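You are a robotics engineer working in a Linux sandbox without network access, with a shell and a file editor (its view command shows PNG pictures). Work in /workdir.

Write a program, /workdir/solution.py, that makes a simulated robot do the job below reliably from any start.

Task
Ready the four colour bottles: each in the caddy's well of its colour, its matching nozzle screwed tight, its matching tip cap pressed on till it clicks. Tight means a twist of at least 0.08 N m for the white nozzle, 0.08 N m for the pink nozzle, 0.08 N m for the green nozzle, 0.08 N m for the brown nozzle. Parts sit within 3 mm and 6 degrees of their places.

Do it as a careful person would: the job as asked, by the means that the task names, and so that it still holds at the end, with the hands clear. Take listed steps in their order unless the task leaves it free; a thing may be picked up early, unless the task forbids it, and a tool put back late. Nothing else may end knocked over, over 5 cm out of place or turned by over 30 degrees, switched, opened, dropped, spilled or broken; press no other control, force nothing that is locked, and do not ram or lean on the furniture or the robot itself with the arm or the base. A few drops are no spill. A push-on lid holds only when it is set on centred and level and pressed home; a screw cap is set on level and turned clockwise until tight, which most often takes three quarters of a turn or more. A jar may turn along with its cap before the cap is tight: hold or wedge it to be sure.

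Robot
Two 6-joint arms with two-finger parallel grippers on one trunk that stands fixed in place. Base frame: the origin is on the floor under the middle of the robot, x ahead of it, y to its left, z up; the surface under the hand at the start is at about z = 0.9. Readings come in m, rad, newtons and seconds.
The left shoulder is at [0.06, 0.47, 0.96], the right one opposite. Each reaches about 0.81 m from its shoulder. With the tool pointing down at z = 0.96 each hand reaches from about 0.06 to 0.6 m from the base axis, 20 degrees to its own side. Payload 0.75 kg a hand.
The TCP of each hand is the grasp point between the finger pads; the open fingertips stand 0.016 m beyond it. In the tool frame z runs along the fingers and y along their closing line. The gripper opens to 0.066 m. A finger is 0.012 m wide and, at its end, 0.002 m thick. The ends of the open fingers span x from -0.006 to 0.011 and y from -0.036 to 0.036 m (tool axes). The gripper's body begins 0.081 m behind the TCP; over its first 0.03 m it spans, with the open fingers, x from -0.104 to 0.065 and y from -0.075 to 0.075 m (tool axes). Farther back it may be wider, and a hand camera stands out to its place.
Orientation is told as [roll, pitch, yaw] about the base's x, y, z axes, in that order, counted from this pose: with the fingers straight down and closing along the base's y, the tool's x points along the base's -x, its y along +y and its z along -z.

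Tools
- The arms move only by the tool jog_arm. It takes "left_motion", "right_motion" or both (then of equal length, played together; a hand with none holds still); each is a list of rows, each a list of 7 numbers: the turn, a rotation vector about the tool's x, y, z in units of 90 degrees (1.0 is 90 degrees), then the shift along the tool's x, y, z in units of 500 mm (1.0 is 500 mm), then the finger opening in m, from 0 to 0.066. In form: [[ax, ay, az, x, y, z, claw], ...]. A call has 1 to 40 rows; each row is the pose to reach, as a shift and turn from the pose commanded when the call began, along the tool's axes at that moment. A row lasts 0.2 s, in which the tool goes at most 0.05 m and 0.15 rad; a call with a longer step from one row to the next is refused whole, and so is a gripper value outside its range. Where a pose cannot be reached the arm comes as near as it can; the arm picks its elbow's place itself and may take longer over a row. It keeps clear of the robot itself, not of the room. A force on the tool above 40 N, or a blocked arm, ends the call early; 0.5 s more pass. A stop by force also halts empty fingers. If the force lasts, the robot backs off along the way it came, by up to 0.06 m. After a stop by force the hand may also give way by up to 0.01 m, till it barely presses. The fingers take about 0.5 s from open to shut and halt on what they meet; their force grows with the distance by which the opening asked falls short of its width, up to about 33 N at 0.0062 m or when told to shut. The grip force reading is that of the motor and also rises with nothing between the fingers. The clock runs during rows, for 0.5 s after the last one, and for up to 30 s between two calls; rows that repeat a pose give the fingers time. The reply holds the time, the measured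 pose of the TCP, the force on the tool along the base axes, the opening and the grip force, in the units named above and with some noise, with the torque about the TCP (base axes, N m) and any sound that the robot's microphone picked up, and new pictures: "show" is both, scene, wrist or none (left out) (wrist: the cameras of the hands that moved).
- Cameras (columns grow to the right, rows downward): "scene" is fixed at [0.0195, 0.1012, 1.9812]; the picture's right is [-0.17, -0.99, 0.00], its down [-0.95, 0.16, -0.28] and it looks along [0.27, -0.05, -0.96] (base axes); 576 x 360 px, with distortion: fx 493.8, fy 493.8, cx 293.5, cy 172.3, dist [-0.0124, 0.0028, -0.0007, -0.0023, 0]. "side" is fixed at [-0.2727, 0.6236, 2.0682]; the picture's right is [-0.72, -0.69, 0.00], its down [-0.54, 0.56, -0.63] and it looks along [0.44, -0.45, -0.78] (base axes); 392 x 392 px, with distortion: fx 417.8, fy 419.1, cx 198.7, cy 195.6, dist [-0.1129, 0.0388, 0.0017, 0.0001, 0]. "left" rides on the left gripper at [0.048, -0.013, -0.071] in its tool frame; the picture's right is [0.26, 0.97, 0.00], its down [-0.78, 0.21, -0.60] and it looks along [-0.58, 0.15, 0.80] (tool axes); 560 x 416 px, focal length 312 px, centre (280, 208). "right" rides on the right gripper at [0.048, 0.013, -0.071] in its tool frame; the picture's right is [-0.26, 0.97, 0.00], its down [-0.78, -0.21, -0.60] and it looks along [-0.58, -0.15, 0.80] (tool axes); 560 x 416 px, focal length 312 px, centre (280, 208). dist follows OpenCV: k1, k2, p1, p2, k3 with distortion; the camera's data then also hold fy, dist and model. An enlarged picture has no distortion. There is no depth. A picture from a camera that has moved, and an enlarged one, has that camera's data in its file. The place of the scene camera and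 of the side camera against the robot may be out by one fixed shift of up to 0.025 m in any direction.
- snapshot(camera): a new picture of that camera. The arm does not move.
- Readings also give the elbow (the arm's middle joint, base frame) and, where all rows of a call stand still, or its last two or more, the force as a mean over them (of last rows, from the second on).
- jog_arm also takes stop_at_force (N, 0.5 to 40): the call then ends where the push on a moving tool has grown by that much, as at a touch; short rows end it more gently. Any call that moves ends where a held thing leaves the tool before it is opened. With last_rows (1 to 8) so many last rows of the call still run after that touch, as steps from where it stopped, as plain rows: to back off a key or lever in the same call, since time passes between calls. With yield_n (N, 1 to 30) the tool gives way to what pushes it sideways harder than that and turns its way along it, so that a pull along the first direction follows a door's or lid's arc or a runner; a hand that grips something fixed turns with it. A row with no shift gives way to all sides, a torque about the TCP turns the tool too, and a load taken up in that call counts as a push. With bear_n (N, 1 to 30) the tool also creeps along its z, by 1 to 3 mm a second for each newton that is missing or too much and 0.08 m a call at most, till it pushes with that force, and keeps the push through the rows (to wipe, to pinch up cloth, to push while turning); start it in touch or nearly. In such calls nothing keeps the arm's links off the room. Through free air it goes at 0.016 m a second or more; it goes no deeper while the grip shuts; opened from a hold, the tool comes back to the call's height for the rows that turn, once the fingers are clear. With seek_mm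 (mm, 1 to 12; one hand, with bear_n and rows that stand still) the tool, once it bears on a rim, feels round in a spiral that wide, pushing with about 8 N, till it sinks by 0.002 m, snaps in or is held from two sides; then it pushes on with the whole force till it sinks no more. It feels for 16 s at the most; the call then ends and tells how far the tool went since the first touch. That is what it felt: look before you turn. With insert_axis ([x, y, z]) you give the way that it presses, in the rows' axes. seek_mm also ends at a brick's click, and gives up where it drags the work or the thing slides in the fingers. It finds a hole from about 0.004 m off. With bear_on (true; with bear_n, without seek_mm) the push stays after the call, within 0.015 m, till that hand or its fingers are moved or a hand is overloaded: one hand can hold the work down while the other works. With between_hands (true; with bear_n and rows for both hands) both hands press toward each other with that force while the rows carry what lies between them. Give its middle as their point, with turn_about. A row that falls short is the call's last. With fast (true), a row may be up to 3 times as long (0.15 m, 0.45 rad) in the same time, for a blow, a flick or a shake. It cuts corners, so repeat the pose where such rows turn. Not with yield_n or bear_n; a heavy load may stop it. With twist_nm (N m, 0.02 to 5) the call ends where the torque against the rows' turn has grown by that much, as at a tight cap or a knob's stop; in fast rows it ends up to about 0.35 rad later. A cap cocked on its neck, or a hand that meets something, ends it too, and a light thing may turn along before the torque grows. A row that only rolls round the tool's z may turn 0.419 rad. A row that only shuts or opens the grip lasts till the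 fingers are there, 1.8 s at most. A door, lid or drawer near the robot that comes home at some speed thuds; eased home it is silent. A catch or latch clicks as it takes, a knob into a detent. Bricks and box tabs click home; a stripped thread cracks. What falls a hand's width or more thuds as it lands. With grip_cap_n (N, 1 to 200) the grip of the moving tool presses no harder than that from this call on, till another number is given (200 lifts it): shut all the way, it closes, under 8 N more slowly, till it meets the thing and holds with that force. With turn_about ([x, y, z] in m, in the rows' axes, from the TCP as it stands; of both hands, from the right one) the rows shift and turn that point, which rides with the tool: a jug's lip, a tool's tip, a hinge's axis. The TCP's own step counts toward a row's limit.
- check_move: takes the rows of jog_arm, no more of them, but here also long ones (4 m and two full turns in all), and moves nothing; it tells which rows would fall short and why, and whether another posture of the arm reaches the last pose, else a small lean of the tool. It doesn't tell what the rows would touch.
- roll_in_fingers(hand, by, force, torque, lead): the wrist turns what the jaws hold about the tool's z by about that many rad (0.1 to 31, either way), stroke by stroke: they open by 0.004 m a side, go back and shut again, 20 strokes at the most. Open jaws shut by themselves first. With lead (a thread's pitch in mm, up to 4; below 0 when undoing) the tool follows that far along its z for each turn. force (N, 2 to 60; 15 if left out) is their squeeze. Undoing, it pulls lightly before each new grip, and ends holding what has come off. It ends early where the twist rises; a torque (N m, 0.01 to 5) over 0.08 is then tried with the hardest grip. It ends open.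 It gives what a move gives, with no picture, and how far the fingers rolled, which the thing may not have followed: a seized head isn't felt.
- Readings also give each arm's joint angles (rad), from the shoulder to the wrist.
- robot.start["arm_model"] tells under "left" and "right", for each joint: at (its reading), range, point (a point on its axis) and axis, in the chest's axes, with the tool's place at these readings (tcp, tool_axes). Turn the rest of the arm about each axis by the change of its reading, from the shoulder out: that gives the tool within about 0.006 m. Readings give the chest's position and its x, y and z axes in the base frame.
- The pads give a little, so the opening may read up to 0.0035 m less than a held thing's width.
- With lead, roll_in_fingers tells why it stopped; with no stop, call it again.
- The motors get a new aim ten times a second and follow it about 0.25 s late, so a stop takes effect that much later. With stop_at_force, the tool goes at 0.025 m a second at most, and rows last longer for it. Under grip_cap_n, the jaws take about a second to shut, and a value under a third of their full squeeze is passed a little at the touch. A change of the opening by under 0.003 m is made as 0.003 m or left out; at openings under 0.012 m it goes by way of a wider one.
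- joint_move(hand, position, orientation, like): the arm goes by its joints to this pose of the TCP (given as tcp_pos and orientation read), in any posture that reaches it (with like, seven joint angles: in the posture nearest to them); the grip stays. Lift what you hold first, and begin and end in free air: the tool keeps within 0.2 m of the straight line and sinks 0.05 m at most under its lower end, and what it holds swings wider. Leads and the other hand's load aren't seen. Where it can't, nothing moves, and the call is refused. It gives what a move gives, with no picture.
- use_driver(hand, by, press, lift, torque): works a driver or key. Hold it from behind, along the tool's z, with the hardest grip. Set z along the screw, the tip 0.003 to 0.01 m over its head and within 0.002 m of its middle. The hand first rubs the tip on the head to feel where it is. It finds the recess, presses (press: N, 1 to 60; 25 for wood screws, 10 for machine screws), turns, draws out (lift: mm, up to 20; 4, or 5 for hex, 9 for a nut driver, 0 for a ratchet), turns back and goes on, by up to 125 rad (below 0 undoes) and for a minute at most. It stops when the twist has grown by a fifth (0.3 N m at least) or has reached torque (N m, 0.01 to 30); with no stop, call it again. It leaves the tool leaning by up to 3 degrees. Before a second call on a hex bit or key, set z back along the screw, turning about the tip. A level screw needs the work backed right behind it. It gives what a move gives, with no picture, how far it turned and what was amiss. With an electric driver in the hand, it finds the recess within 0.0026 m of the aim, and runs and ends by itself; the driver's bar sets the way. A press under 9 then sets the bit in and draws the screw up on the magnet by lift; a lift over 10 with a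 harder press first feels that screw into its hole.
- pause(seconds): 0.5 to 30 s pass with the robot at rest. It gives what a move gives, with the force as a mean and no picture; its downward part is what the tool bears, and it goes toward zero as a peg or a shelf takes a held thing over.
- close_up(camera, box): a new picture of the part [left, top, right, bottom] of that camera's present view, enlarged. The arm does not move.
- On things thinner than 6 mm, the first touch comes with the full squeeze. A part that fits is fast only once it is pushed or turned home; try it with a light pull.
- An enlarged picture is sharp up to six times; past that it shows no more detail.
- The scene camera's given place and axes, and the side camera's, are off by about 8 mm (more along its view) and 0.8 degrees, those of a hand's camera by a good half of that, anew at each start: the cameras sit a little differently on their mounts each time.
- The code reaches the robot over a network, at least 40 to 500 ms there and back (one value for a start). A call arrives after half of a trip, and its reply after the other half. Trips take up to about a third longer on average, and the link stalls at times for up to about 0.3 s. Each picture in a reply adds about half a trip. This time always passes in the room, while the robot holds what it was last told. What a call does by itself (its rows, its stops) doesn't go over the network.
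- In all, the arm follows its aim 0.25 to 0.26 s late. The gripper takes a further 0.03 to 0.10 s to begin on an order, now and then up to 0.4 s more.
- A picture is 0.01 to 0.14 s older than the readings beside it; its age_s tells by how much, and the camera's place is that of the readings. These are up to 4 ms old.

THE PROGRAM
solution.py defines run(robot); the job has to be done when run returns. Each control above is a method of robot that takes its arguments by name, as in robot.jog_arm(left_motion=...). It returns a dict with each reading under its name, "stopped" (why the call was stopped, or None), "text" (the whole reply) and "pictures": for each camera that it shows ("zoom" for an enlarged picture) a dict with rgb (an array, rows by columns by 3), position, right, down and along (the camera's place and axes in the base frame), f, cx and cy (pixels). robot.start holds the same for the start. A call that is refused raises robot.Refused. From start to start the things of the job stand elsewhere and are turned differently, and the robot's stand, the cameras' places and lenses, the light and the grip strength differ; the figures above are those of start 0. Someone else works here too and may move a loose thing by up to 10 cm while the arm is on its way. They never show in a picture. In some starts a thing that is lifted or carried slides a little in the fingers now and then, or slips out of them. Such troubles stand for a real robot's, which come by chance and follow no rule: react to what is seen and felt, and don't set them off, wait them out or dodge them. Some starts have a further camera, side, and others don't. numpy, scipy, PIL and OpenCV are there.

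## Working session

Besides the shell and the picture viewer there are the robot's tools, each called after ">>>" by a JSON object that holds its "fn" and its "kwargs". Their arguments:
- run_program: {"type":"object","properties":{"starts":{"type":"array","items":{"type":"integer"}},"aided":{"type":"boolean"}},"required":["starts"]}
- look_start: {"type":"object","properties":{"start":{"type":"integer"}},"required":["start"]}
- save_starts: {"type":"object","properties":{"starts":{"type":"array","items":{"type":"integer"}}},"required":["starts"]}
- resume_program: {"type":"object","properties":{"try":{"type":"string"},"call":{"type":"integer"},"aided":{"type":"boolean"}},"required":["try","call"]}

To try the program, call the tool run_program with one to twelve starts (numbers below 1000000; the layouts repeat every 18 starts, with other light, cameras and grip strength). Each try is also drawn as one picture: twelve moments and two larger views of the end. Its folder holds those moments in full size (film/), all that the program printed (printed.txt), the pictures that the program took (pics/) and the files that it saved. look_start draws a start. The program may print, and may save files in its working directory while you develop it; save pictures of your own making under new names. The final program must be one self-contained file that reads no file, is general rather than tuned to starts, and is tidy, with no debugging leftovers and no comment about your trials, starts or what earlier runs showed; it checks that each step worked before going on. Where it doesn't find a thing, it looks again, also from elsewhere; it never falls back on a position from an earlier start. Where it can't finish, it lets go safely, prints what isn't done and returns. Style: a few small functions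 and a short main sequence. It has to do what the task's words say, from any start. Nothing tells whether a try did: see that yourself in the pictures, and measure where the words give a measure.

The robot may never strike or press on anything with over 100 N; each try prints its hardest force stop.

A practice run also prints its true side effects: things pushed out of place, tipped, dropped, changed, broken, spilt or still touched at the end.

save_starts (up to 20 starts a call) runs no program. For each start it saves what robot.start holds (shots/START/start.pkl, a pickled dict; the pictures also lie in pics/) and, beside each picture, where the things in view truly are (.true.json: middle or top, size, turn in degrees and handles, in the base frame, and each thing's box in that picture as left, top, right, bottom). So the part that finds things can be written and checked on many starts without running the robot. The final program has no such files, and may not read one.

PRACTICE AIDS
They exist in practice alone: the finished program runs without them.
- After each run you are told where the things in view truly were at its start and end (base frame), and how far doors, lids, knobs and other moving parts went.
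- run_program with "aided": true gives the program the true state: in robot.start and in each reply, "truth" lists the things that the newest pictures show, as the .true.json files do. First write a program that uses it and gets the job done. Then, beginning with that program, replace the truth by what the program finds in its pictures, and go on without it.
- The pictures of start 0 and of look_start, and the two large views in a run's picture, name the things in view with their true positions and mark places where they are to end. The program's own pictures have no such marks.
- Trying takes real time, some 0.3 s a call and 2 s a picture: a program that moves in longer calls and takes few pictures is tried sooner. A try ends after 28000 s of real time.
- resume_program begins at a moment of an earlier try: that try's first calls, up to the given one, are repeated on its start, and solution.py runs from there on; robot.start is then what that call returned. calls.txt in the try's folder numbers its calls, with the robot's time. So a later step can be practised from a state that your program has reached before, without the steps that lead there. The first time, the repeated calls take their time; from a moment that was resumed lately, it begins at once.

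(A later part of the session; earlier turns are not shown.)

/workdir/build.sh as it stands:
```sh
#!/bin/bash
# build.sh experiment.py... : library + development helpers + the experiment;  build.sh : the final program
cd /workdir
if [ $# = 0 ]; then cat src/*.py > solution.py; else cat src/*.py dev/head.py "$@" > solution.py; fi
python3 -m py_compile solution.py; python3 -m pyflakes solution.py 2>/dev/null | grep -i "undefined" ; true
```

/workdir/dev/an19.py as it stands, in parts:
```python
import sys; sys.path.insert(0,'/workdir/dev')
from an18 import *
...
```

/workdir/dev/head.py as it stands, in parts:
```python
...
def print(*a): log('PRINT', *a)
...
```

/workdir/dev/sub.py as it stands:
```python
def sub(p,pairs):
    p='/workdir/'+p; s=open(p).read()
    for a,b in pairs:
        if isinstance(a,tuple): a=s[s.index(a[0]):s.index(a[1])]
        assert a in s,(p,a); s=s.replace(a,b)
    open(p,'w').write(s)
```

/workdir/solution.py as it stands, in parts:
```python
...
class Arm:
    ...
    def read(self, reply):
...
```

```bash
cd /workdir && cat src/e_maps.py src/f_scene.py
```

```text
# ---------------------------------------------------------------- maps of the table

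CELL, BOARD = 0.002, 0.008
GRID = np.stack(np.meshgrid(np.arange(0.14, 0.8, CELL), np.arange(-0.8, 0.66, CELL), [0], indexing="ij"), -1)[:, :, 0]


def cells(points):
    """The indices of the map cells under these points."""
    index = np.round((np.asarray(points) - GRID[0, 0])[..., :2] / CELL).astype(int)
    return tuple(np.clip(index, 0, np.subtract(GRID.shape[:2], 1)).T)


def disc(radius):
    return cv2.getStructuringElement(cv2.MORPH_ELLIPSE, (2 * round(radius / CELL) + 1,) * 2)


def blurred(layer, radius):
    return cv2.GaussianBlur(layer, (0, 0), radius / CELL)


def overlay(views, measure, height, spread=0.0, quantile=0.5):
    """A measure of the pictures laid on the level plane at this height, as the views agree on it."""
    layers = []
    for view in views:
        pixels = view.project(GRID + UP * height)
        seen = sample(cv2.erode(view.free, np.ones((7, 7))), pixels) > 0.99
        layer = cv2.dilate(sample(measure(view.image).astype(np.float32), pixels) * seen, disc(spread))
        layers.append(np.where(seen, layer, np.nan))
    rank = np.round((np.isfinite(layers).sum(0) - 1) * quantile - 0.01).astype(int)
    return np.nan_to_num(np.take_along_axis(np.sort(layers, 0), rank[None], 0)[0])


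def edginess(image):
    return np.hypot(*np.gradient(cv2.GaussianBlur(tones(image)[..., 0], (0, 0), 1.5)))


def map_boards(views):
    """Where the blue boards lie."""
    blue = overlay(views, lambda image: likeness(image, "board"), TABLE + BOARD, quantile=0.7) > 0.4
    blue = cv2.morphologyEx(blue.astype(np.uint8), cv2.MORPH_OPEN, disc(0.006))
    boards = np.zeros_like(blue)
    for contour in cv2.findContours(blue, cv2.RETR_EXTERNAL, cv2.CHAIN_APPROX_SIMPLE)[0]:
        box = cv2.minAreaRect(contour)
        if 0.12 < min(box[1]) * CELL and max(box[1]) * CELL < 0.26:
            cv2.fillConvexPoly(boards, cv2.boxPoints(box).round().astype(np.int32), 1)
    return boards


def map_clutter(views, known):
    """Where other things stand: whatever shows edges in most views outside the known region, and all behind it."""
    busy = (overlay(views, edginess, TABLE, 0.012, 0.35) > 0.011) & ~known
    busy = cv2.morphologyEx(busy.astype(np.uint8), cv2.MORPH_OPEN, disc(0.012))
    return np.maximum.accumulate(cv2.erode(busy, disc(0.008)), 0)


def likely_spots(views, shape, colour, boards, region):
    """The places in a region that look most like a thing of this size and colour, best first."""
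    height, size = TABLE + min(shape.radius, 0.016), shape.radius
    layer = overlay(views, lambda image: likeness(image, colour), height)
    busy = np.minimum(overlay(views, edginess, height, size / 2) / 0.015, 1) * (1 - cv2.dilate(boards, disc(0.01)))
    if colour == "white":
        layer *= np.maximum(cv2.erode(boards, disc(0.004)), 0.5 * busy)
    layer, busy = blurred(layer, size * 0.6), blurred(busy, size * 0.6)
    ring = [(heading(a)[:2] * (size * 2 + 0.012) / CELL).round().astype(int) for a in np.arange(12) * 30 * DEG]
    score = layer - np.sort([np.roll(layer + 0.3 * busy, step, (0, 1)) for step in ring], 0)[7]
    score[~region] = -1
    while score.max() > 0.03:
        spot = GRID.reshape(-1, 3)[score.argmax()]
        score[norm(GRID - spot, axis=-1) < size * 2] = -1
        yield spot


# ---------------------------------------------------------------- what is where

def slab(front, back, counts):
    """Points that fill the solid between two rectangles, each (x0, x1, y0, y1, z) in mm."""
    layers = [np.add(front, np.subtract(back, front) * t ** 1.6) for t in np.linspace(0, 1, counts[2])]
    return np.array([(x, y, z) for x0, x1, y0, y1, z in layers
                     for x in np.linspace(x0, x1, counts[0]) for y in np.linspace(y0, y1, counts[1])]) / 1000


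FINGER = np.vstack([slab((-2, 7.8, 0, 2.3, 16.3), (-16, 19, 5, 25, -37), (3, 2, 8)),
                    slab((-24, 28, 6, 26, -48), (-30, 22, 7, 28, -68), (3, 2, 2))])
PALM = np.vstack([slab((-27, 24, -75, 75, -78), (-27, 24, -75, 75, -105), (4, 9, 2)),
                  slab((40, 65, -26, 26, -74), (40, 65, -26, 26, -97), (2, 4, 2)),
                  slab((-106, -70, -24, 24, -86), (-112, -40, -24, 24, -128), (4, 4, 3)),
                  slab((-30, 24, -24, 24, -125), (-35, 35, -35, 35, -230), (3, 3, 5))])
CADDY_BOX = np.array(list(itertools.product((-0.5, 0.5), (-0.5, 0.5), (-1, 0)))) * CADDY_SIZE


def bulk(arm, q, opening):
    """Points on the hand and forearm in this posture, and the room that each of them wants."""
    T, elbow, wrist = forward(arm.shoulder, q, links=True)
    hand = np.vstack([FINGER + Y * opening / 2, (FINGER + Y * opening / 2) * [1, -1, 1], PALM])
    points = np.vstack([apply(T, hand), np.linspace(wrist, elbow, 6)])
    return apply(arm.base(arm.offsets), points), np.r_[np.minimum((FINGER_END[2] - hand[:, 2]) / 12, 0.008), [0.05] * 6]


class Part:
    """A bottle, nozzle or tip cap; its pose is None while it is not known."""

    def __init__(self, shape, colour, seat):
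        self.shape, self.colour, self.seat = shape, colour, seat
        self.T, self.last_seen, self.seated, self.turned, self.done = None, None, False, 0, False

    def __str__(self):
        return f"{self.colour} {self.shape.name}"

    @property
    def middle(self):
        return self.shape.middle(self.T)

    def expected_in(self, view):
        if self.shape is not BOTTLE:
            view.expect(self.colour)
        return view

    def lose(self):
        self.T, self.last_seen, self.seated, self.done = None, self.middle, False, False


class Scene:
    """The arms, the caddy, the parts, and maps of everything else."""

    def __init__(self, robot):
        self.arms, self.refusal = [Arm(robot, "right"), Arm(robot, "left")], robot.Refused
        self.caddy, self.parts, self.bumps = None, {}, []
        self.boards = np.zeros(GRID.shape[:2], np.uint8)
        self.clutter = np.ones(GRID.shape[:2]), np.zeros(GRID.shape[:2])
        for colour in COLOURS:
            seat = None
            for shape in (BOTTLE, NOZZLE, CAP):
                seat = self.parts[shape, colour] = Part(shape, colour, seat)

    @property
    def front(self):
        """An x from which on there is table."""
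        return GRID[self.boards > 0][:, 0].min() if self.boards.any() else self.caddy[0, 3] - 0.1

    def known(self, but=None):
        return [part for part in self.parts.values() if part.T is not None and part is not but]

    def other(self, arm):
        return self.arms[self.arms[0] is arm]

    def by_distance(self, point):
        return sorted(self.arms, key=lambda arm: norm(arm.shoulder - point))

    def floor(self, points):
        return TABLE + BOARD * self.boards[cells(points)]

    def place_of(self, part):
        """The pose at which a part is to be set down."""
        top = (apply(self.caddy, WELLS[part.colour]) if part.seat is None
               else apply(part.seat.T, UP * part.seat.shape.length))
        return pose(p=top - UP * part.shape.sunk)

    def fast(self, part):
        """The pose of a seated part when it and all below it are fast."""
        below = self.caddy[2, 3] if part.seat is None else self.fast(part.seat)[2, 3] + part.seat.shape.length
        return pose(p=[*part.middle[:2], below - part.shape.sunk - part.shape.draw])

    def gaps(self, points, wanted, but=None):
        """The least gaps, beyond what is wanted, from these points to the clutter, the table, the caddy and each part."""
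        side, top = (layer[cells(points)] for layer in self.clutter)
        gaps = [(np.maximum(side, points[:, 2] - top) - wanted).min(),
                (points[:, 2] + 0.0005 - self.floor(points) - wanted).min() * 4, 1]
        if self.caddy is not None:
            local = apply(inv(self.caddy), points) + UP * CADDY_SIZE[2] / 2
            gaps[2] = ((abs(local) - CADDY_SIZE / 2).max(1) - wanted).min()
        for part in self.known(but):
            near = norm(points - part.T[:3, 3], axis=1) < part.shape.length + wanted + 0.04
            gaps.append((part.shape.distance(part.T, points[near]) - wanted[near]).min() if near.any() else 1)
        return np.array(gaps)

    def crowding(self, gaps, but):
        """The cost of these gaps. Things whose bounds are only guessed or that would roll aside may be overlapped."""
        firm = np.array([False, True, True] + [part.seated or part.shape is BOTTLE for part in self.known(but)])
        if gaps[firm].min() < -0.003:
            return np.inf
        return 6 * np.exp(-max(gaps.min(), 0) / 0.003) + np.maximum(-gaps, 0) @ np.where(firm, 3000, 700)

    def mask(self, view, part):
        """Hide in a view what stands in front of a part."""
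        eye = view.T[:3, 3]
        for other in self.known(part):
            if other is not part.seat and (other.seat is part and other.seated
                                           or norm(other.middle - eye) < norm(part.middle - eye)):
                other.shape.hide(view, other.T)
        if part.shape is BOTTLE and part.seated:
            view.hide(apply(part.T, BOTTLE.pieces[0].clip(None, [1, 1, BOTTLE.sunk + 0.004])))
        return view


# ---------------------------------------------------------------- planning

BACK_OFF = 0.045


def backed(tool, by=BACK_OFF):
    return tool @ pose(p=-UP * by)


def spun(T, spin):
    return T @ pose(turn(UP * spin))


class Hold:
    """A way to hold a shape: the fingers close across its axis and lean away from it. H is its pose in the tool."""

    def __init__(self, grip, lean, roll, rank=0):
        height, self.width, depth, self.opening = grip
        self.H = inv(pose(leaning(0, lean, roll), UP * height) @ pose(p=UP * depth - FINGER_END))
        self.lean, self.cost = lean, 0.5 * lean + 2.5 * rank


def holds(shape):
    return [Hold(grip, lean * DEG, roll, rank) for rank, grip in enumerate(shape.grips)
            for lean in range(0, 121, 15) for roll in (0, np.pi)]


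def effort(scene, arm, tools, opening, part):
    """What it costs to work at these tool poses: much near things and limits, endless where it cannot be done."""
    postures = [arm.reach(T) for T in tools]
    slack = min(map(arm.leeway, postures))
    if slack < 0.04:
        return np.inf
    gaps = np.min([scene.gaps(*bulk(arm, q, opening), part) for q in postures[:2]], 0)
    bumps = sum(norm(between(tools[0], bump) * [1, 1, 1, 7, 7, 7]) < 0.6 for bump in scene.bumps)
    return scene.crowding(gaps, part) + 2 * np.exp(-slack / 0.15) + 0.15 * abs(postures[0][3]) + 15 * bumps


def best_way(scene, arm, part, T, hold):
    """The cheapest tool pose at which the arm has the part, at pose T, in this hold; and its cost."""
    tools = [spun(T, spin) @ inv(hold.H) for spin in np.arange(0, 360, 15) * DEG]
    ways = [(effort(scene, arm, [G, backed(G), shifted(G, UP * (part.shape.sunk + 0.015))], hold.opening, part), G)
            for G in tools if G[2, 2] < 0.1]
    return min(ways, key=lambda way: way[0], default=(np.inf, None))


def costs(scene, part, T, choices):
    """The cost of each (arm, hold) that works for the part at pose T."""
    ways = {(arm, hold): best_way(scene, arm, part, T, hold)[0] + hold.cost for arm, hold in choices}
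    return {choice: cost for choice, cost in ways.items() if cost < np.inf}


def best_move(start, end):
    return min(((start[choice] + end[choice], choice) for choice in start if choice in end),
               key=lambda move: move[0], default=(np.inf, None))


def free_spots(scene, part):
    """Level places with much room around them, for both arms and near the part."""
    spots = GRID[::10, ::10].reshape(-1, 3) + UP * TABLE
    spots = spots[(spots[:, 0] > scene.front + 0.02) & (abs(spots[:, 1]) < 0.55) & (spots[:, 0] < 0.55)]
    ring = np.array([heading(a) for a in np.arange(8) * 45 * DEG]) * (part.shape.length / 4 + 0.015)
    spots = [p + UP * (scene.floor(p) - TABLE) for p in spots if np.ptp(scene.floor(p + ring)) == 0]
    rooms = [scene.gaps(p + UP * np.array([[0.02], [0.1]]), np.zeros(2), part).min() for p in spots]
    chosen = []
    for span in (lambda p: max(norm(p - arm.shoulder) for arm in scene.arms), lambda p: norm(p - part.middle) / 2):
        ranked = sorted((span(p) - 1.5 * min(room, 0.07), k) for k, (p, room) in enumerate(zip(spots, rooms))
                        if room > part.shape.radius + 0.02)
        count = len(chosen) + 3
        for _, k in ranked:
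            if len(chosen) < count and all(norm(spots[k] - p) > 0.05 for p in chosen):
                chosen.append(spots[k])
    return chosen


def plan(scene, part):
    """The next move for a part: the arm, the hold, and a resting pose if it cannot go straight to its place."""
    choices = list(itertools.product(scene.arms, holds(part.shape)))
    start, end = costs(scene, part, part.T, choices), costs(scene, part, scene.place_of(part), choices)
    cost, choice = best_move(start, end)
    best, spots = (cost, choice, None), free_spots(scene, part) if cost > 7 else []
    for tilt in part.shape.tilts[:1 if part.shape is BOTTLE else 2]:
        for spot, azimuth in itertools.product(spots, np.arange(0, 360, 45 if tilt else 360) * DEG):
            if best[0] > 12 or not tilt:
                rest = part.shape.resting(spot, tilt, azimuth)
                cost, choice = best_move(start, costs(scene, part, rest, start))
                if cost + 3 < best[0]:
                    cost += 2 + best_move(costs(scene, part, rest, end), end)[0]
                    best = min(best, (cost, choice, rest), key=lambda move: move[0])
    if best[1] is None:
        raise Trouble(f"there is no way to move the {part}")
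    return *best[1], best[2]


def route(arm, start, end, height):
    """Postures from start to end, by the joints, with the shoulder raising the tool to this height on the way."""
    def raised(q):
        p = arm.tool_at(q)[:3, 3]
        most = np.eye(6)[1] * max(height - p[2], 0) / max(norm((p - arm.shoulder)[:2]), 0.2)
        return next((r for r in np.linspace(q - most, q, 12) if leeway(r) >= min(leeway(q), 0.12)), q)

    corners, path = [start, raised(start), raised(end), end], []
    for a, b in zip(corners, corners[1:]):
        count = int(norm((b - a) * [0.55, 0.55, 0.45, 0.3, 0.33, 0.27]) / 0.032 + 0.99)
        path += [*np.linspace(a, b, count + 1)[1:], b] if count else []
    return path or [end]


def travel(scene, arm, goal, opening=None):
    """Take the hand, and what it holds, to a pose by the lowest route that stays clear of everything."""
    if norm(scene.other(arm).tool[:3, 3] - scene.other(arm).home[:3, 3]) > 0.05 and goal is not arm.home:
        travel(scene, scene.other(arm), scene.other(arm).home)
    start, end, routes = arm.posture, arm.reach(goal), []
    if arm.leeway(end) < 0:
        raise Trouble(f"the {arm.side} arm cannot reach {goal[:3, 3].round(3)}")
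    arm.opening, arm.trim = arm.opening if opening is None else opening, np.zeros(3)

    def spare(q):
        points, wanted = bulk(arm, q, max(arm.width, arm.opening))
        if arm.held:
            load = apply(arm.tool_at(q) @ arm.hold.H, arm.held.shape.points[::4])
            points, wanted = np.vstack([points, load]), np.r_[wanted, np.zeros(len(load))]
        along = min(norm(arm.tool_at(q)[:3, 3] - T[:3, 3]) for T in (arm.tool, goal))
        return scene.gaps(points, wanted + min(along / 4, 0.025), arm.held)

    enough = np.minimum(spare(start), spare(end)).clip(None, 0) - 0.002
    for height in (0, 0.98, 1.04, 1.1, 1.16, 1.22, 1.28, 1.34):
        path = route(arm, start, end, height)
        routes.append((min((spare(q) - enough).min() for q in path), path))
        if routes[-1][0] > 0:
            break
    arm.follow([arm.tool_at(q) for q in max(routes, key=lambda entry: entry[0])[1]])
    if norm(between(arm.tool, goal)[3:]) > 0.03:
        arm.swing(arm.home)
        raise Trouble(f"the {arm.side} arm did not get to {goal[:3, 3].round(3)}")
```

```bash
cd /workdir && cat src/g_calib.py
```

```text
# ---------------------------------------------------------------- calibration

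def aim(scene, arm, eye, target):
    """Bring a hand's camera, with the fingers open, to look at the target from about this place."""
    inward = unit((arm.shoulder - eye) * [1, 1, 0]) + UP / 3
    for step in np.arange(0, 0.3, 0.02):
        for T in arm.vantages(eye + inward * step, target):
            if scene.gaps(*bulk(arm, arm.reach(T), OPEN)).min() > 0.005:
                return travel(scene, arm, T, OPEN)
    raise Trouble(f"the {arm.side} hand cannot look at {np.round(target, 2)}")


def measure_mount(scene, arm):
    """Find the camera's true place on the hand from pictures of the fingers at two openings."""
    fits = []
    for shift in (0, 0.08, 0.16):
        travel(scene, arm, shifted(arm.home, (X + UP / 2) * shift))
        shots = []
        for opening in (0.036, OPEN):
            arm.grip(opening, show="wrist")
            shots.append((View(arm.reply["pictures"][arm.side], np.eye(4)), arm.width))
        fits.append(fit_mount(arm.listed_mount, shots[::-1]))
        if fits[-1][1] > 0.85:
            break
    arm.mount = arm.fingers_mount = max(fits, key=lambda fit: fit[1])[0]


def adjust(arms, traces, caddy):
    """Fit the joint offsets, the mounts and the caddy's place to all edges seen.

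    Returns the caddy's pose and how far (pixels) each trace still misses.
    """
    def unpack(x):
        return ([a.offsets + x[3 + 17 * k:14 + 17 * k] for k, a in enumerate(arms)],
                [nudged(a.mount, x[14 + 17 * k:20 + 17 * k]) for k, a in enumerate(arms)],
                nudged(caddy, np.r_[0, 0, x[:3], 0]))

    def misses(x):
        offsets, mounts, place = unpack(x)
        sides = [arms.index(t.view.arm) for t in traces]
        return [t.misses(place, arms[k].corrected(t.view.reading, t.view.joints, offsets[k]) @ mounts[k])
                for t, k in zip(traces, sides)]

    def residuals(x):
        drift = [between(a.fingers_mount, m) * np.repeat([3000, 15000], 3) for a, m in zip(arms, unpack(x)[1])]
        loose = [o * [120, 240, 240, 40, 40, 40, 500, 500, 1000, 1000, 1000] for o in unpack(x)[0]]
        return np.concatenate(misses(x) + drift + loose + [x[:3] * 20])

    x = least_squares(residuals, np.zeros(3 + 17 * len(arms)), x_scale=0.01, max_nfev=6).x
    (offsets, mounts, place), errors = unpack(x), [np.sqrt(np.mean(m ** 2)) for m in misses(x)]
    for arm, o, m in zip(arms, offsets, mounts):
        arm.offsets, arm.mount = o, m
    return place, errors


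def find_caddy(scene):
    """Look for the caddy over the whole middle of the table, from one side after the other."""
    for x, y, arm in ((0.3, -0.1, 0), (0.3, 0.1, 1), (0.36, -0.2, 0), (0.36, 0.2, 1), (0.22, -0.02, 0)):
        aim(scene, scene.arms[arm], np.array([x, y, 1.3]), [x + 0.08, y / 3, TABLE])
        view = scene.arms[arm].look()
        trace, scene.caddy = trace_caddy(view, search_caddy(view, (0.4, y / 3), 0.24, np.arange(0, 360, 6) * DEG))
        if trace:
            return
    raise Trouble("the caddy was not found")


def caddy_traces(scene, arm):
    """Look at the caddy with the wrist in many postures, and give the edges seen each time."""
    for off, tilt, roll, height in ((-10, 10, 0, 0.22), (25, 20, 0, 0.26), (-35, 25, 60, 0.25), (20, 30, 140, 0.22),
                                    (-20, 45, 150, 0.26), (10, 20, -70, 0.28), (-25, 30, -130, 0.26)):
        target = scene.caddy[:3, 3] - 0.03 * arm.sign * Y
        R = leaning(azimuth_of(target - arm.shoulder) + arm.sign * off * DEG, tilt * DEG, arm.sign * roll * DEG)
        ray = R @ arm.mount[:3, :3] @ unit([0, -0.22, 1])
        T = pose(R, target + ray * height / ray[2] - R @ arm.mount[:3, 3])
        poses = [shifted(T, step * unit((arm.shoulder - T[:3, 3]) * [1, 1, 0])) for step in np.arange(0, 0.3, 0.01)]
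        for T in [T for T in poses if arm.leeway(arm.reach(T)) > 0.08 and T[0, 3] < target[0]][:1]:
            travel(scene, arm, T)
            view, yaws = arm.look(), azimuth_of(scene.caddy[:3, 0]) + np.arange(-9, 10, 3) * DEG
            trace = trace_caddy(view, search_caddy(view, scene.caddy[:3, 3], 0.07, yaws))[0]
            if trace:
                yield trace


def calibrate(scene):
    """Work out where the tools and cameras truly are, relative to the caddy."""
    for arm in scene.arms:
        measure_mount(scene, arm)
    for _ in range(3):
        find_caddy(scene)
        traces, errors = [], [np.inf]
        for trace in itertools.chain(*(caddy_traces(scene, arm) for arm in scene.arms)):
            traces.append(trace)
            scene.caddy, errors = adjust(scene.arms, traces, scene.caddy)
        views = [[t.view for t in traces if t.view.arm is arm] for arm in scene.arms]
        if max(errors) < 2.5 and min(map(len, views)) > 3:
            for arm, own in zip(scene.arms, views):
                arm.gains = grey_gains(own)
            return
        for arm in scene.arms:
            arm.offsets, arm.mount = np.zeros(11), arm.fingers_mount
    raise Trouble("the views of the caddy do not agree")


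# ---------------------------------------------------------------- finding the parts

SURVEY = dict(right=[(0.25, 0.08, 0.33, -0.02), (0.26, 0.25, 0.35, 0.2), (0.44, 0.2, 0.5, 0.16),
                     (0.5, 0.34, 0.55, 0.32), (0.55, 0.47, 0.58, 0.47), (0.5, 0.62, 0.54, 0.62),
                     (0.3, 0.6, 0.36, 0.58), (0.33, 0.42, 0.38, 0.4)],
              left=[(0.25, 0.08, 0.33, 0), (0.42, 0.16, 0.48, 0.14), (0.5, 0.36, 0.5, 0.34),
                    (0.25, 0.44, 0.38, 0.38), (0.22, 0.25, 0.38, 0.25)])


def survey(scene, shift=0.0):
    """Take pictures of the whole table; each entry of SURVEY is where a camera stands and where it looks."""
    views = []
    for arm in scene.arms:
        for x, y, to_x, to_y in SURVEY[arm.side]:
            aim(scene, arm, np.array([x - shift, (shift - y) * arm.sign, 1.31]), [to_x, -to_y * arm.sign, TABLE])
            views.append(arm.look())
            views[-1].hide(apply(scene.caddy, CADDY_BOX))
    return views


def look_at(scene, shape, spot):
    """Bring the nearest hand's camera close to a spot; returns that arm."""
    arm = scene.by_distance(spot)[0]
    aim(scene, arm, spot + UP * (0.27 + shape.length / 3) + unit((arm.shoulder - spot) * [1, 1, 0]) * 0.12, spot)
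    return arm


def inspect(scene, sought, spot):
    """Look closely at a spot; if the part sought, or another of its shape, is there, note its pose."""
    shape, spot = sought.shape, spot * [1, 1, 0] + UP * scene.floor(spot)
    around = spot + UP * shape.length / 2 + np.r_[np.eye(3), -np.eye(3)] * (shape.length / 2 + 0.02)
    view = sought.expected_in(look_at(scene, shape, spot).zoom(around))
    T, share = fit_askew(shape, view, recognise_resting(shape, view, spot, shape.radius + 0.008))
    part = scene.parts.get((shape, colour_of(shape, view, T)))
    if share > 0.74 and part and part.T is None:
        ray, sunk = shape.middle(T) - view.T[:3, 3], scene.floor(shape.middle(T)) - shape.foot(T)
        part.T = shifted(T, ray / ray[2] * sunk) if abs(sunk) < 0.005 else T


def search(scene, views, part, count=5):
    """Inspect the places that look most like a part in these views, until it is found."""
    for view, other in itertools.product(views, scene.known()):
        other.shape.hide(view, other.T)
    near = np.min([norm(GRID - arm.shoulder * [1, 1, 0], axis=-1) for arm in scene.arms], 0) < 0.68
    spots = likely_spots(views, part.shape, part.colour, scene.boards, near & (GRID[..., 0] > scene.front - 0.07))
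    for spot in itertools.islice(spots, count):
        if part.T is None:
            inspect(scene, part, spot)


def take_stock(scene):
    """Map the boards, find the parts, and mark whatever else stands about as to be kept clear of."""
    views = survey(scene)
    scene.boards = map_boards(views)
    for shape, colour in itertools.product((BOTTLE, NOZZLE, CAP), COLOURS[::-1]):
        search(scene, views, scene.parts[shape, colour])
    for view, part in itertools.product(views, scene.known()):
        part.shape.hide(view, part.T)
    from_caddy = norm(np.maximum(abs(apply(inv(scene.caddy), GRID)) - CADDY_SIZE / 2, 0)[..., :2], axis=-1)
    clutter = map_clutter(views, (cv2.dilate(scene.boards, disc(0.02)) > 0) | (from_caddy < 0.015)
                          | (GRID[..., 0] < scene.front + 0.05))
    outside, inside = (cv2.distanceTransform(mask, cv2.DIST_L2, 5) * CELL for mask in (1 - clutter, clutter))
    scene.clutter = outside - inside, TABLE + np.clip(1.5 * (from_caddy - 0.02), 0, 0.28)


def find(scene, part):
    """Make sure that a part's pose is known, looking again if it was lost."""
    if part.T is None and part.last_seen is not None:
        inspect(scene, part, part.last_seen)
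        if part.T is None:
            search(scene, [scene.by_distance(part.last_seen)[0].look()], part, 2)
    for shift in (0, 0.05):
        if part.T is None:
            search(scene, survey(scene, shift), part)
    if part.T is None:
        raise Trouble(f"the {part} was not found")


def observe(scene, arm, part, slack=RESTING):
    """Correct a part's pose from an enlarged picture; False if it is not seen where it should be."""
    view = part.expected_in(scene.mask(arm.zoom(apply(part.T, part.shape.points)), part))
    fit = fit_near(part.shape, view, part.T, slack)
    T, share = fit if part.seated else fit_askew(part.shape, view, fit)
    if share > 0.6:
        part.T = T
    return share > 0.6


def check_hold(scene, arm):
    """See how the held part sits in the fingers."""
    part, axes = arm.held, arm.tool[:3, :3]
    part.T = arm.tool @ arm.hold.H
    if not arm.gripping:
        raise Trouble(f"the {part} slipped out of the fingers")
    view = part.expected_in(arm.zoom(apply(part.T, part.shape.points)))
    fit = fit_near(part.shape, view, part.T, GRIPPED, axes)
    if fit[1] < 0.9:
        pivot = pose(axes, part.middle if part.shape is CAP else arm.tool[:3, 3] + axes[:, 2] * 0.01)
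        poses = [pivot @ pose(turn(Y * a)) @ inv(pivot) @ part.T for a in np.arange(-60, 61, 6) * DEG]
        other = recognise(part.shape, view, poses, 0.012, GRIPPED, axes, axes.T[::2])
        fit = other if other[1] > fit[1] + 0.05 else fit
    if fit[1] > 0.55:
        part.T, arm.hold.H = fit[0], inv(arm.tool) @ fit[0]
```

```bash
cd /workdir && cat src/h_job.py src/z_main.py; cat dev/head.py dev/m1.py; cat lg.sh dev/sub.py
```

```text
# ---------------------------------------------------------------- moving a part

FEELING = np.array([(0, 0), (2, 0), (-2, 0), (0, 0), (0, 2), (0, -2), (4, 0), (-4, 0)]) / 1000


def close_in(arm, tool):
    """Move straight along the fingers to a pose, having settled short of it."""
    way = unit(tool[:3, 2] - UP / 2)
    arm.settle(backed(tool, 0.03), way, 0.003, 2)
    arm.settle(backed(tool, 0.013), way, 0.001, 3)
    arm.glide(tool, 0.004)


def let_go(arm):
    """Stop pushing, open the fingers and draw them back."""
    arm.follow([arm.tool])
    arm.grip(min(max(arm.hold.opening, arm.width + 0.005), OPEN))
    arm.held = None
    arm.glide(backed(arm.tool))
    arm.hold = None


def pick(scene, arm, part, hold):
    """Take a part, after a last look at it, and lift it."""
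    planned, tool = part.T, best_way(scene, arm, part, part.T, hold)[1]
    travel(scene, arm, backed(tool), hold.opening)
    if not observe(scene, arm, part):
        part.lose()
        raise Trouble(f"the {part} is no longer where it was")
    arm.hold, arm.heard = copy.copy(hold), ""
    close_in(arm, part.T @ inv(planned) @ tool)
    arm.grip(0)
    if abs(arm.width + 0.001 - hold.width) > 0.003:
        part.lose()
        raise Trouble(f"the fingers missed the {part}")
    arm.held, part.seated, part.turned = part, False, 0
    arm.glide(shifted(arm.tool, UP * 0.03), 0.01)
    check_hold(scene, arm)


def hover(scene, arm, goal, height):
    """Carry the held part to a height above the goal, and see how it then sits in the fingers."""
    for _ in range(2):
        tool = best_way(scene, arm, arm.held, goal, arm.hold)[1]
        if tool is None:
            raise Trouble(f"the {arm.held} cannot be set down as it is held")
        travel(scene, arm, shifted(tool, UP * height))
        check_hold(scene, arm)
        if angle(arm.held.T[:3, 2], goal[:3, 2]) < 7 * DEG:
            return


def poise(arm, goal, height, *settling):
    """Bring the held part to rest at a height above the goal; returns the tool pose that has it at the goal."""
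    R = turn(np.cross((arm.goal @ arm.hold.H)[:3, 2], goal[:3, 2])) @ arm.goal[:3, :3]
    tool = pose(R, goal[:3, 3] - R @ arm.hold.H[:3, 3])
    arm.settle(shifted(tool, UP * height), -UP, *settling)
    arm.held.T = arm.tool @ arm.hold.H
    return tool


def lower(arm, goal, sunk):
    """Lower the held part to the goal, with no push till it is past the rim; returns how far above it it stays."""
    tool = poise(arm, goal, sunk + 0.004)
    arm.glide(shifted(tool, UP * max(sunk - 0.009, 0)), 0.003)
    if arm.tool[2, 3] < arm.goal[2, 3] + 0.0055:
        for force in (0, 4, 8):
            if arm.tool[2, 3] > tool[2, 3] + 0.0012:
                arm.glide(shifted(tool, -UP * 0.001), 0.004, push=-UP * force)
    arm.held.T = arm.tool @ arm.hold.H
    return arm.held.T[2, 3] - goal[2, 3]


def set_down(scene, arm, rest):
    """Set the held part down on the table."""
    hover(scene, arm, rest, 0.02)
    poise(arm, rest, 0.012, 0.003)
    lower(arm, rest, 0)
    arm.held.T = rest
    let_go(arm)


def set_in(scene, arm):
    """Set the held part into its place and keep hold of it; if it meets a rim, try a little to each side."""
    part, sunk = arm.held, arm.held.shape.sunk
    guess = part.seat and scene.fast(part.seat)
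    for farther, aside in FEELING:
        hover(scene, arm, scene.place_of(part), sunk + 0.018)
        poise(arm, scene.place_of(part), sunk + 0.011, 0.003)
        if part.seat:
            part.seat.T = guess
            observe(scene, arm, part.seat, SEATED)
        sight = unit((part.middle - (arm.tool @ arm.mount)[:3, 3]) * [1, 1, 0])
        if lower(arm, shifted(scene.place_of(part), farther * sight + aside * np.cross(UP, sight)), sunk) < 0.004:
            part.T, part.seated = scene.place_of(part), True
            return
        arm.glide(shifted(arm.tool, UP * 0.015))
    raise Trouble(f"the {part} does not go into its place")


def bring(scene, part):
    """Take a part to its place, by way of the table if need be; returns the arm that has it there."""
    for _ in range(4):
        find(scene, part)
        arm, hold, rest = plan(scene, part)
        pick(scene, arm, part, hold)
        if rest is None:
            set_in(scene, arm)
            return arm
        set_down(scene, arm, rest)
    raise Trouble(f"the {part} cannot be brought to its place")


def sits(scene, arm, part):
    """Whether a part is seen upright in its place; None if it is not seen at all."""
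    place = part.T = scene.place_of(part)
    if not observe(scene, arm, part, RESTING if part.shape is CAP else ASKEW):
        return None
    off, upright = part.middle - part.shape.middle(place), angle(part.T[:3, 2], UP) < 9 * DEG
    return part.turned > 90 * DEG or bool(norm(off[:2]) < 0.005 and -0.008 < off[2] < 0.004 and upright)


def confirm(scene, arm, part):
    """See, if need be also from above, that a part that has been let go sits in its place."""
    verdict = sits(scene, arm, part) or sits(scene, look_at(scene, part.shape, part.middle), part)
    if verdict is None:
        part.lose()
    if not verdict:
        part.seated = False
        raise Trouble(f"the {part} does not sit in its place")


def seat(scene, part):
    """Bring a part to its place, let go of it, and see that it stays there."""
    arm = bring(scene, part)
    let_go(arm)
    confirm(scene, arm, part)


# ---------------------------------------------------------------- screwing and pressing

THREAD, TIGHT = 540 * DEG, 0.08


def longest_stroke(scene, part):
    """The arm and the hold that turn a nozzle farthest in one go, and the spins that it passes, clockwise."""
    strokes = []
    for arm, hold in itertools.product(scene.arms, [hold for hold in holds(NOZZLE) if hold.lean < 0.8]):
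        spins, run, last = -np.arange(70) * 7.9 * DEG, [], None
        for spin in spins:
            tool = spun(scene.fast(part), spin) @ inv(hold.H)
            cost, q = effort(scene, arm, [tool, backed(tool)], hold.opening, part), arm.reach(tool)
            run = [] if cost > 4 else (run[-18:] if run and abs(q - last).max() < 0.35 else []) + [(spin, cost)]
            last = q
            if len(run) > 2:
                worth = len(run) - 18 * hold.lean - 2.5 * np.mean([cost for spin, cost in run])
                strokes.append((worth, arm, hold, np.array([spin for spin, cost in run])))
    if not strokes:
        raise Trouble(f"the {part} cannot be turned from any side")
    return max(strokes, key=lambda stroke: stroke[0])[1:]


def stroke(arm, tools, push):
    """Grip, push, turn through the tool poses and open; returns the last one reached and whether the twist rose."""
    miss = tools[0][:3, 3] - arm.tool[:3, 3]
    if norm(miss) > 0.002:
        arm.follow([shifted(tools[0], miss)])
    arm.grip(0)
    if abs(arm.width + 0.001 - arm.hold.width) > 0.003:
        raise Trouble("the fingers missed the nozzle")
    arm.follow(tools[:1] * 2, push)
    try:
        arm.follow(tools + tools[-1:], push, twist_nm=TIGHT * 1.25)
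    except Stopped as stop:
        if "torque grew" not in str(stop):
            raise
    reached, tight = np.argmin([norm(between(arm.tool, T)[:3]) for T in tools]), bool(arm.reply["stopped"])
    arm.follow([arm.tool] * 2)
    arm.grip(arm.hold.opening)
    return reached, tight


def screw(scene, part):
    """Turn a nozzle clockwise till it is tight, pressing the bottle into its well so that it cannot turn along."""
    arm, hold, spins = longest_stroke(scene, part)

    def tool(spin, turned):
        rise = 0.002 + NOZZLE.draw * max(1 - turned / THREAD, 0)
        return spun(shifted(scene.fast(part), UP * rise), spin) @ inv(hold.H)

    travel(scene, arm, backed(tool(spins[0], part.turned)), hold.opening)
    observe(scene, arm, part)
    arm.hold, limit, stops = hold, max(part.turned, THREAD) + 450 * DEG, 0
    close_in(arm, tool(spins[0], part.turned))
    while stops < (2 if part.turned > 0.9 * THREAD else 4) and part.turned < limit:
        push = (scene.caddy[:3, 0] / 5 - UP) * np.interp(part.turned / THREAD, (0.6, 1, 1.6), (15, 19, 25))
        reached, tight = stroke(arm, [tool(spin, part.turned + spins[0] - spin) for spin in spins], push)
        part.turned, stops = part.turned + spins[0] - spins[reached], (stops * (reached < 4) + 1) * tight
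        arm.follow([tool(spin, part.turned) for spin in spins[reached::-1]])
    let_go(arm)
    part.T = scene.fast(part)
    drawn = observe(scene, arm, part) and part.T[2, 3] < scene.fast(part)[2, 3] + NOZZLE.draw / 2
    if stops < 2 or not (drawn or part.turned > 0.9 * THREAD):
        raise Trouble(f"the {part} is not tight yet")


def press(arm):
    """Push straight down, harder and harder, till a click is heard."""
    tool = arm.tool
    for force in (8, 14, 19, 24, 29):
        if "snap" not in arm.heard and arm.tool[2, 3] > tool[2, 3] - 0.006:
            arm.follow([tool] * 3, -UP * force)
    arm.follow([arm.tool] * 2)
    return "snap" in arm.heard


def press_top(scene, part):
    """Press on the top of a cap with the shut fingertips; returns the arm and whether it clicked."""
    tips = [Hold((CAP.length, 0, 0, 0), lean * DEG, roll) for lean in (0, 15, 30) for roll in (0, np.pi)]
    ways = costs(scene, part, scene.fast(part), itertools.product(scene.arms, tips))
    if not ways:
        raise Trouble(f"the {part} cannot be pressed")
    arm, hold = min(ways, key=ways.get)
    tool, before = best_way(scene, arm, part, scene.fast(part), hold)[1], CAP.middle(scene.fast(part))
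    travel(scene, arm, backed(tool), 0.03)
    observe(scene, arm, part)
    arm.grip(0)
    arm.hold, arm.heard = hold, ""
    close_in(arm, shifted(tool, part.middle - before + UP * 0.002))
    arm.glide(shifted(arm.goal, -UP * 0.003))
    clicked = press(arm)
    arm.glide(backed(arm.tool))
    arm.grip(0.03)
    arm.hold = None
    return arm, clicked


# ---------------------------------------------------------------- the job

def ready_nozzle(scene, part):
    if part.seated:
        confirm(scene, scene.by_distance(part.middle)[0], part)
    else:
        seat(scene, part)
    screw(scene, part)


def ready_cap(scene, part):
    if not part.seated:
        arm = bring(scene, part)
        clicked = press(arm)
        part.seated = clicked or bool(sits(scene, arm, part))
        if not part.seated:
            raise Trouble(f"the {part} is not on the nozzle's tip")
        let_go(arm)
        if clicked:
            return
    arm, clicked = press_top(scene, part)
    if not clicked:
        confirm(scene, arm, part)
        raise Trouble(f"the {part} did not click")


def put_aside(scene, arm):
    """Set the held part down on a free spot, in whatever way suits the hold."""
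    part = arm.held
    arm.glide(shifted(arm.tool, UP * 0.03))
    check_hold(scene, arm)
    rests = [part.shape.resting(spot, tilt, azimuth * DEG) for spot in free_spots(scene, part)
             for tilt in part.shape.tilts[:2] for azimuth in range(0, 360, 45 if tilt else 360)]
    if not rests:
        raise Trouble(f"there is no room for the {part}")
    set_down(scene, arm, min(rests, key=lambda T: best_way(scene, arm, part, T, arm.hold)[0] + 3 * angle(T[:3, 2], UP)))


def recover(scene):
    """After a mishap: put down what is still held, note what was dropped, and free the hands."""
    for arm in scene.arms:
        part = arm.held
        if part and not part.seated:
            try:
                arm.grip(0)
                if arm.gripping:
                    put_aside(scene, arm)
            except Trouble as trouble:
                print(trouble)
            part.lose()
        if arm.hold:
            let_go(arm)


def attempt(scene, step, *things, tries=7):
    """Do a step, recovering and trying again after a mishap; tells whether it worked."""
    for _ in range(tries):
        try:
            recover(scene)
            step(scene, *things)
            return True
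        except (Trouble, scene.refusal) as trouble:
            print(trouble)
            if "force" in str(trouble):
                scene.bumps += [arm.tool for arm in scene.arms]
    return False


def park(scene):
    for arm in scene.arms:
        travel(scene, arm, arm.home, OPEN)


def run(robot):
    scene = Scene(robot)
    if attempt(scene, calibrate, tries=2) and attempt(scene, take_stock, tries=2):
        for shape, step in ((BOTTLE, seat), (NOZZLE, ready_nozzle), (CAP, ready_cap)):
            for part in (scene.parts[shape, colour] for colour in COLOURS[::-1]):
                if part.seat is None or part.seat.done or part.seat.turned > THREAD:
                    part.done = attempt(scene, step, part)
    attempt(scene, park)
    undone = [str(part) for part in scene.parts.values() if not part.done]
    print("Not done: " + ", ".join(undone) if undone else "All four bottles are ready.")


import builtins, pickle, time, os, sys, traceback, functools
np.set_printoptions(precision=3, suppress=True, linewidth=220)
D = dict(n=0, calls=0, t=0., truth={}, depth=0, scene=None, draw=True)
def log(*a):
    with open('log.txt', 'a') as f: builtins.print('%4d %5.0f' % (D['calls'], D['t']), '  ' * D['depth'], *a, file=f)
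def extra(r):
    return ' | '.join(l for l in r['text'].split('\n') if not l.startswith(('left_', 'right_', 'chest', 't:', 'left joints', 'right joints', 'left joint', 'right joint')))
class Spy:
    def __init__(s, robot):
        s.robot, s.start, s.Refused = robot, dict(robot.start), robot.Refused; s.note(robot.start); D['extra'] = 0
        if 'left' not in robot.start.get('pictures', {}) or 'right' not in robot.start['pictures']:
            s.start['pictures'] = {side: robot.snapshot(camera=side)['pictures'][side] for side in ('left', 'right')}; D['extra'] = 2
    def note(s, r):
        D['t'] = r.get('t', D['t'])
        for t in r.get('truth', []):
            n = t['name'].replace('squeeze ', ''); o = D['truth'].get(n); D['truth'][n] = t
            held = D['scene'] and any(str(a.held) == n for a in D['scene'].arms)
            if o and not held and n != D.get('cur') and norm(np.subtract(o['centre'], t['centre'])) > .006: log('## MOVED', n, o['centre'], '->', t['centre'], 'tilt', t.get('tilt'))
    def __getattr__(s, name):
        def call(**k):
            r = getattr(s.robot, name)(**k); D['calls'] += 1; s.note(r)
            if r['stopped'] or 'heard' in r['text']: log('!!', name, r['stopped'], extra(r)[:250])
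            return r
        return call
def mm(v): return np.round(np.asarray(v) * 1e3, 1)
def tru(part):
    t = D['truth'].get(str(part))
    return '' if t is None or part.T is None else 'est-truth %s z%.4f tilt %s/%.0f' % (mm(part.middle - t['centre']), t['centre'][2], t['tilt'], angle(part.T[:3, 2], UP) / DEG)
def draw(view, items, name):
    im = np.clip(view.image, 0, 255).astype(np.uint8)[..., ::-1].copy()
    im[view.free < 1] = im[view.free < 1] // 4 * 3 + np.array([60, 0, 0], np.uint8)
    for shape, T in items:
        for q in np.clip(shape.outline(view, T)[1], -9, 2000): cv2.circle(im, (int(q[0] * 4) - 2, int(q[1] * 4) - 2), 4, (0, 255, 255), -1, cv2.LINE_AA, 2)
    cv2.imwrite('d%04d_%s.jpg' % (D['calls'], name), im[::-1, ::-1])
def pack(v): return dict(rgb=np.clip(v.image, 0, 255).astype(np.uint8), f=v.f, cx=v.centre[0], cy=v.centre[1], T=v.T, free=v.free.astype(np.uint8))
def wrap(name, before=None, after=None):
    f = globals()[name]
    def g(*a, **k):
        c = before(*a, **k) if before else None
        D['depth'] += 1
        try: r = f(*a, **k)
        finally: D['depth'] -= 1
        if after: after(r, c, *a, **k)
        return r
    globals()[name] = g
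def _fit(r, c, shape, view, T, *a, **k): D['fit'] = (shape, view, T, r, a)
def _rec(r, c, shape, view, poses, *a, **k):
    if len(a) > 1 and r[1] > c[3][1] + .05: D['fit'] = c[:3] + (r, c[4]); log('(searched)')
def _ask(r, c, shape, view, fit):
    D['fit'] = c[:3] + (r, c[4])
    if r is not fit: log('(askew %.2f)' % fit[1])
def fitlog(tag, part=None):
    shape, view, T, (T2, q), a = D['fit']; draw(view, [(shape, T2)], tag.replace(' ', '_'))
    pickle.dump((shape.name, pack(view), T, T2, q, a), open('f%04d.pkl' % D['calls'], 'wb'))
    log(tag, 'share %.2f' % q, 'moved', mm(shape.middle(T2) - shape.middle(T)), '%.1fdeg' % (angle(T[:3, 2], T2[:3, 2]) / DEG), tru(part) if part else '')
def st(arm, tag):
    log(tag, arm.side, 'p', mm(arm.tool[:3, 3]), 'F', arm.force, 'M', arm.torque, 'w %.1f' % (arm.width * 1e3))
wrap('fit_near', after=_fit); wrap('recognise', lambda *a, **k: D.get('fit'), _rec); wrap('fit_askew', lambda *a: D['fit'], _ask)
wrap('recognise_resting', after=lambda r, c, shape, view, spot, span: D.update(fit=(shape, view, shape.resting(spot, 0, 0), r, ())))
wrap('inspect', after=lambda r, c, sc, p, spot: fitlog('inspect %s %s' % (p.shape.name, colour_of(p.shape, D['fit'][1], D['fit'][3][0])), sc.parts.get((p.shape, colour_of(p.shape, D['fit'][1], D['fit'][3][0])))))
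wrap('observe', after=lambda r, c, sc, arm, part, *a: fitlog('observe %s' % part, part))
wrap('check_hold', after=lambda r, c, sc, arm: fitlog('hold %s' % arm.held, arm.held))
wrap('adjust', after=lambda r, c, *a: D.update(cal=np.round(r[1], 1)))
wrap('fit_mount', after=lambda r, c, *a: log('mount %.2f' % r[1]))
wrap('calibrate', after=lambda r, c, sc: log('calibrated', D['cal'], sc.caddy[:3, 3], D['truth'].get('colour caddy', {}).get('centre'), [a.gains for a in sc.arms]))
wrap('plan', after=lambda r, c, sc, part: log('plan', part, r[0].side, 'lean %.0f' % (r[1].lean / DEG), 'roll', int(r[1].H[1, 1] < 0) , None if r[2] is None else r[2][:3, 2:].T.ravel()))
wrap('lower', after=lambda r, c, arm, *a: st(arm, 'lowered %.1f off %s' % (r * 1e3, mm(between(arm.goal, arm.tool)[3:]))))
wrap('close_in', after=lambda r, c, arm, tool: st(arm, 'closed in %s' % mm(between(tool, arm.tool)[3:])))
wrap('longest_stroke', after=lambda r, c, *a: log('stroke', r[0].side, 'lean %.0f' % (r[1].lean / DEG), round((r[2][0] - r[2][-1]) / DEG)))
wrap('stroke', after=lambda r, c, arm, tools, push: st(arm, 'stroke %s/%d %s' % (r[0], len(tools) - 1, r[1])))
wrap('press', after=lambda r, c, arm, *a: st(arm, 'pressed %s' % r))
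_follow = Arm.follow
def follow(self, path, push=np.zeros(3), **o):
    _follow(self, path, push, **o)
    if norm(push) and (len(path) > 2 or not push[0] and not push[1]): st(self, 'push %s off %s %s' % (push.round(0), mm(between(path[-1], self.tool)[3:]), (between(path[-1], self.tool)[:3] / DEG).round(1)))
Arm.follow = follow
_settle, _send = Arm.settle, Arm.send
def settle(self, goal, *a, **k):
    D['trail'] = []; D['goal'] = goal
    try: _settle(self, goal, *a, **k)
    finally: trail, D['goal'] = D['trail'], None
    with open('settle.txt', 'a') as f: builtins.print(D['calls'], self.side, *['%.1f,%.1f,%.1f' % tuple(t) for t in trail], '| trim', mm(self.trim), file=f)
def send(self, aims, **o):
    _send(self, aims, **o)
    if D.get('goal') is not None: D['trail'].append(mm(between(D['goal'], self.tool)[3:]))
Arm.settle, Arm.send = settle, send
def save(scene, name):
    pickle.dump((scene.caddy, scene.boards, scene.clutter, None, {str(p): {k: v for k, v in p.__dict__.items() if k not in ('shape', 'seat')} for p in scene.parts.values()},
                 [{k: v for k, v in a.__dict__.items() if k in ('mount', 'offsets', 'biases', 'aim', 'opening', 'lead', 'fingers_mount', 'goal', 'trim', 'gains')} for a in scene.arms], D['calls']), open(name, 'wb'))
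def restore(scene, name):
    scene.caddy, scene.boards, scene.clutter, _, P, A, D['calls'] = pickle.load(open(name, 'rb'))
    D['calls'] += D['extra']
    for p in scene.parts.values(): p.__dict__.update(P[str(p)])
    for a, d in zip(scene.arms, A): a.__dict__.update(d); a.read(a.robot.start)
def mark(scene, tag=''):
    save(scene, 's%04d.pkl' % D['calls']); log('== saved', tag)
def print(*a): log('PRINT', *a)
_attempt = attempt
def attempt(scene, step, *things, **k):
    D['scene'], D['cur'] = scene, things and str(things[0])
    ok = _attempt(scene, step, *things, **k)
    if things: things[0].done = ok
    mark(scene, '%s %s %s' % (step.__name__, D['cur'] or '', ok)); return ok
_run = run
def run(robot):
    try:
        try: _run(Spy(robot))
        except Exception: log(traceback.format_exc()); sys.stdout.write('CRASH at %d\n' % D['calls'])
        sc = D['scene']
        cv2.imwrite('clutter.png', np.dstack([sc.boards * 255, (sc.clutter[0] <= 0) * (sc.clutter[1] - .8) * 600, sc.boards * 0]).astype(np.uint8)[::-1, ::-1])
        sys.stdout.write('undone: %s\n' % [str(p) for p in sc.parts.values() if not p.done])
    except Exception as e: sys.stdout.write('DEV %r\n' % e)
#!/bin/bash
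# lg.sh run : only the unusual lines of a log
grep -v "torque grew\|heard: snap" runs/$1/log.txt | awk '/PRINT|!!|##|Trace|Error|False/ && !/stroke/ {print; next} /share 0\.[0-6]/ && !/inspect/ {print}' | cut -c1-${2:-170}
def sub(p,pairs):
    p='/workdir/'+p; s=open(p).read()
    for a,b in pairs:
        if isinstance(a,tuple): a=s[s.index(a[0]):s.index(a[1])]
        assert a in s,(p,a); s=s.replace(a,b)
    open(p,'w').write(s)
```

```bash
cd /workdir && cat > /tmp/e.py <<'EOF'
import sys; sys.path.insert(0,'/workdir/dev')
from sub import sub
sub('src/g_calib.py', [("share > 0.74 and part", "share > 0.63 and part")])
sub('src/f_scene.py', [('"""The least gaps, beyond what is wanted, from these points to the clutter, the table, the caddy and each part."""','"""The least gaps, beyond what is wanted, from these points to the clutter, table, caddy and each part."""')])
EOF
python3 /tmp/e.py && cat > dev/lint.py <<'EOF'
"""poor man's pyflakes: undefined globals, unused globals/locals, long lines"""
import ast, builtins, sys, symtable
src = open(sys.argv[1]).read()
for n, l in enumerate(src.split('\n'), 1):
    if len(l) > 120: print('long', n, len(l))
tree = ast.parse(src); top = symtable.symtable(src, 'x', 'exec')
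defined = {s.get_name() for s in top.get_symbols() if s.is_assigned() or s.is_imported() or s.is_namespace()}
used = {n.id for n in ast.walk(tree) if isinstance(n, ast.Name) and isinstance(n.ctx, ast.Load)}
attrs = {n.attr for n in ast.walk(tree) if isinstance(n, ast.Attribute) and isinstance(n.ctx, ast.Load)}
def walk(t):
    for s in t.get_symbols():
        if s.is_global() and s.is_referenced() and s.get_name() not in defined and not hasattr(builtins, s.get_name()): print('undefined', s.get_name(), 'in', t.get_name())
    for c in t.get_children(): walk(c)
walk(top)
print('unused globals', sorted(defined - used - {'run'}))
for n in ast.walk(tree):
    if isinstance(n, ast.ClassDef):
        for f in n.body:
            if isinstance(f, ast.FunctionDef) and f.name not in attrs and not f.name.startswith('__'): print('unused method', n.name, f.name)
    if isinstance(n, ast.Attribute) and isinstance(n.ctx, ast.Store) and n.attr not in attrs: print('unused attr', n.attr)
    if isinstance(n, ast.FunctionDef):
        st = {m.id for m in ast.walk(n) if isinstance(m, ast.Name) and isinstance(m.ctx, ast.Store)} | {a.arg for a in n.args.args}
        ld = {m.id for m in ast.walk(n) if isinstance(m, ast.Name) and isinstance(m.ctx, ast.Load)}
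        if st - ld - {'_', 'self'}: print('unused local', n.name, st - ld - {'_', 'self'})
EOF
./build.sh && python3 dev/lint.py solution.py; ./build.sh dev/m1.py && echo built
```

```text
unused globals []
unused method View hit
unused local check_hold {'scene'}
unused attr force
unused attr torque
built
```

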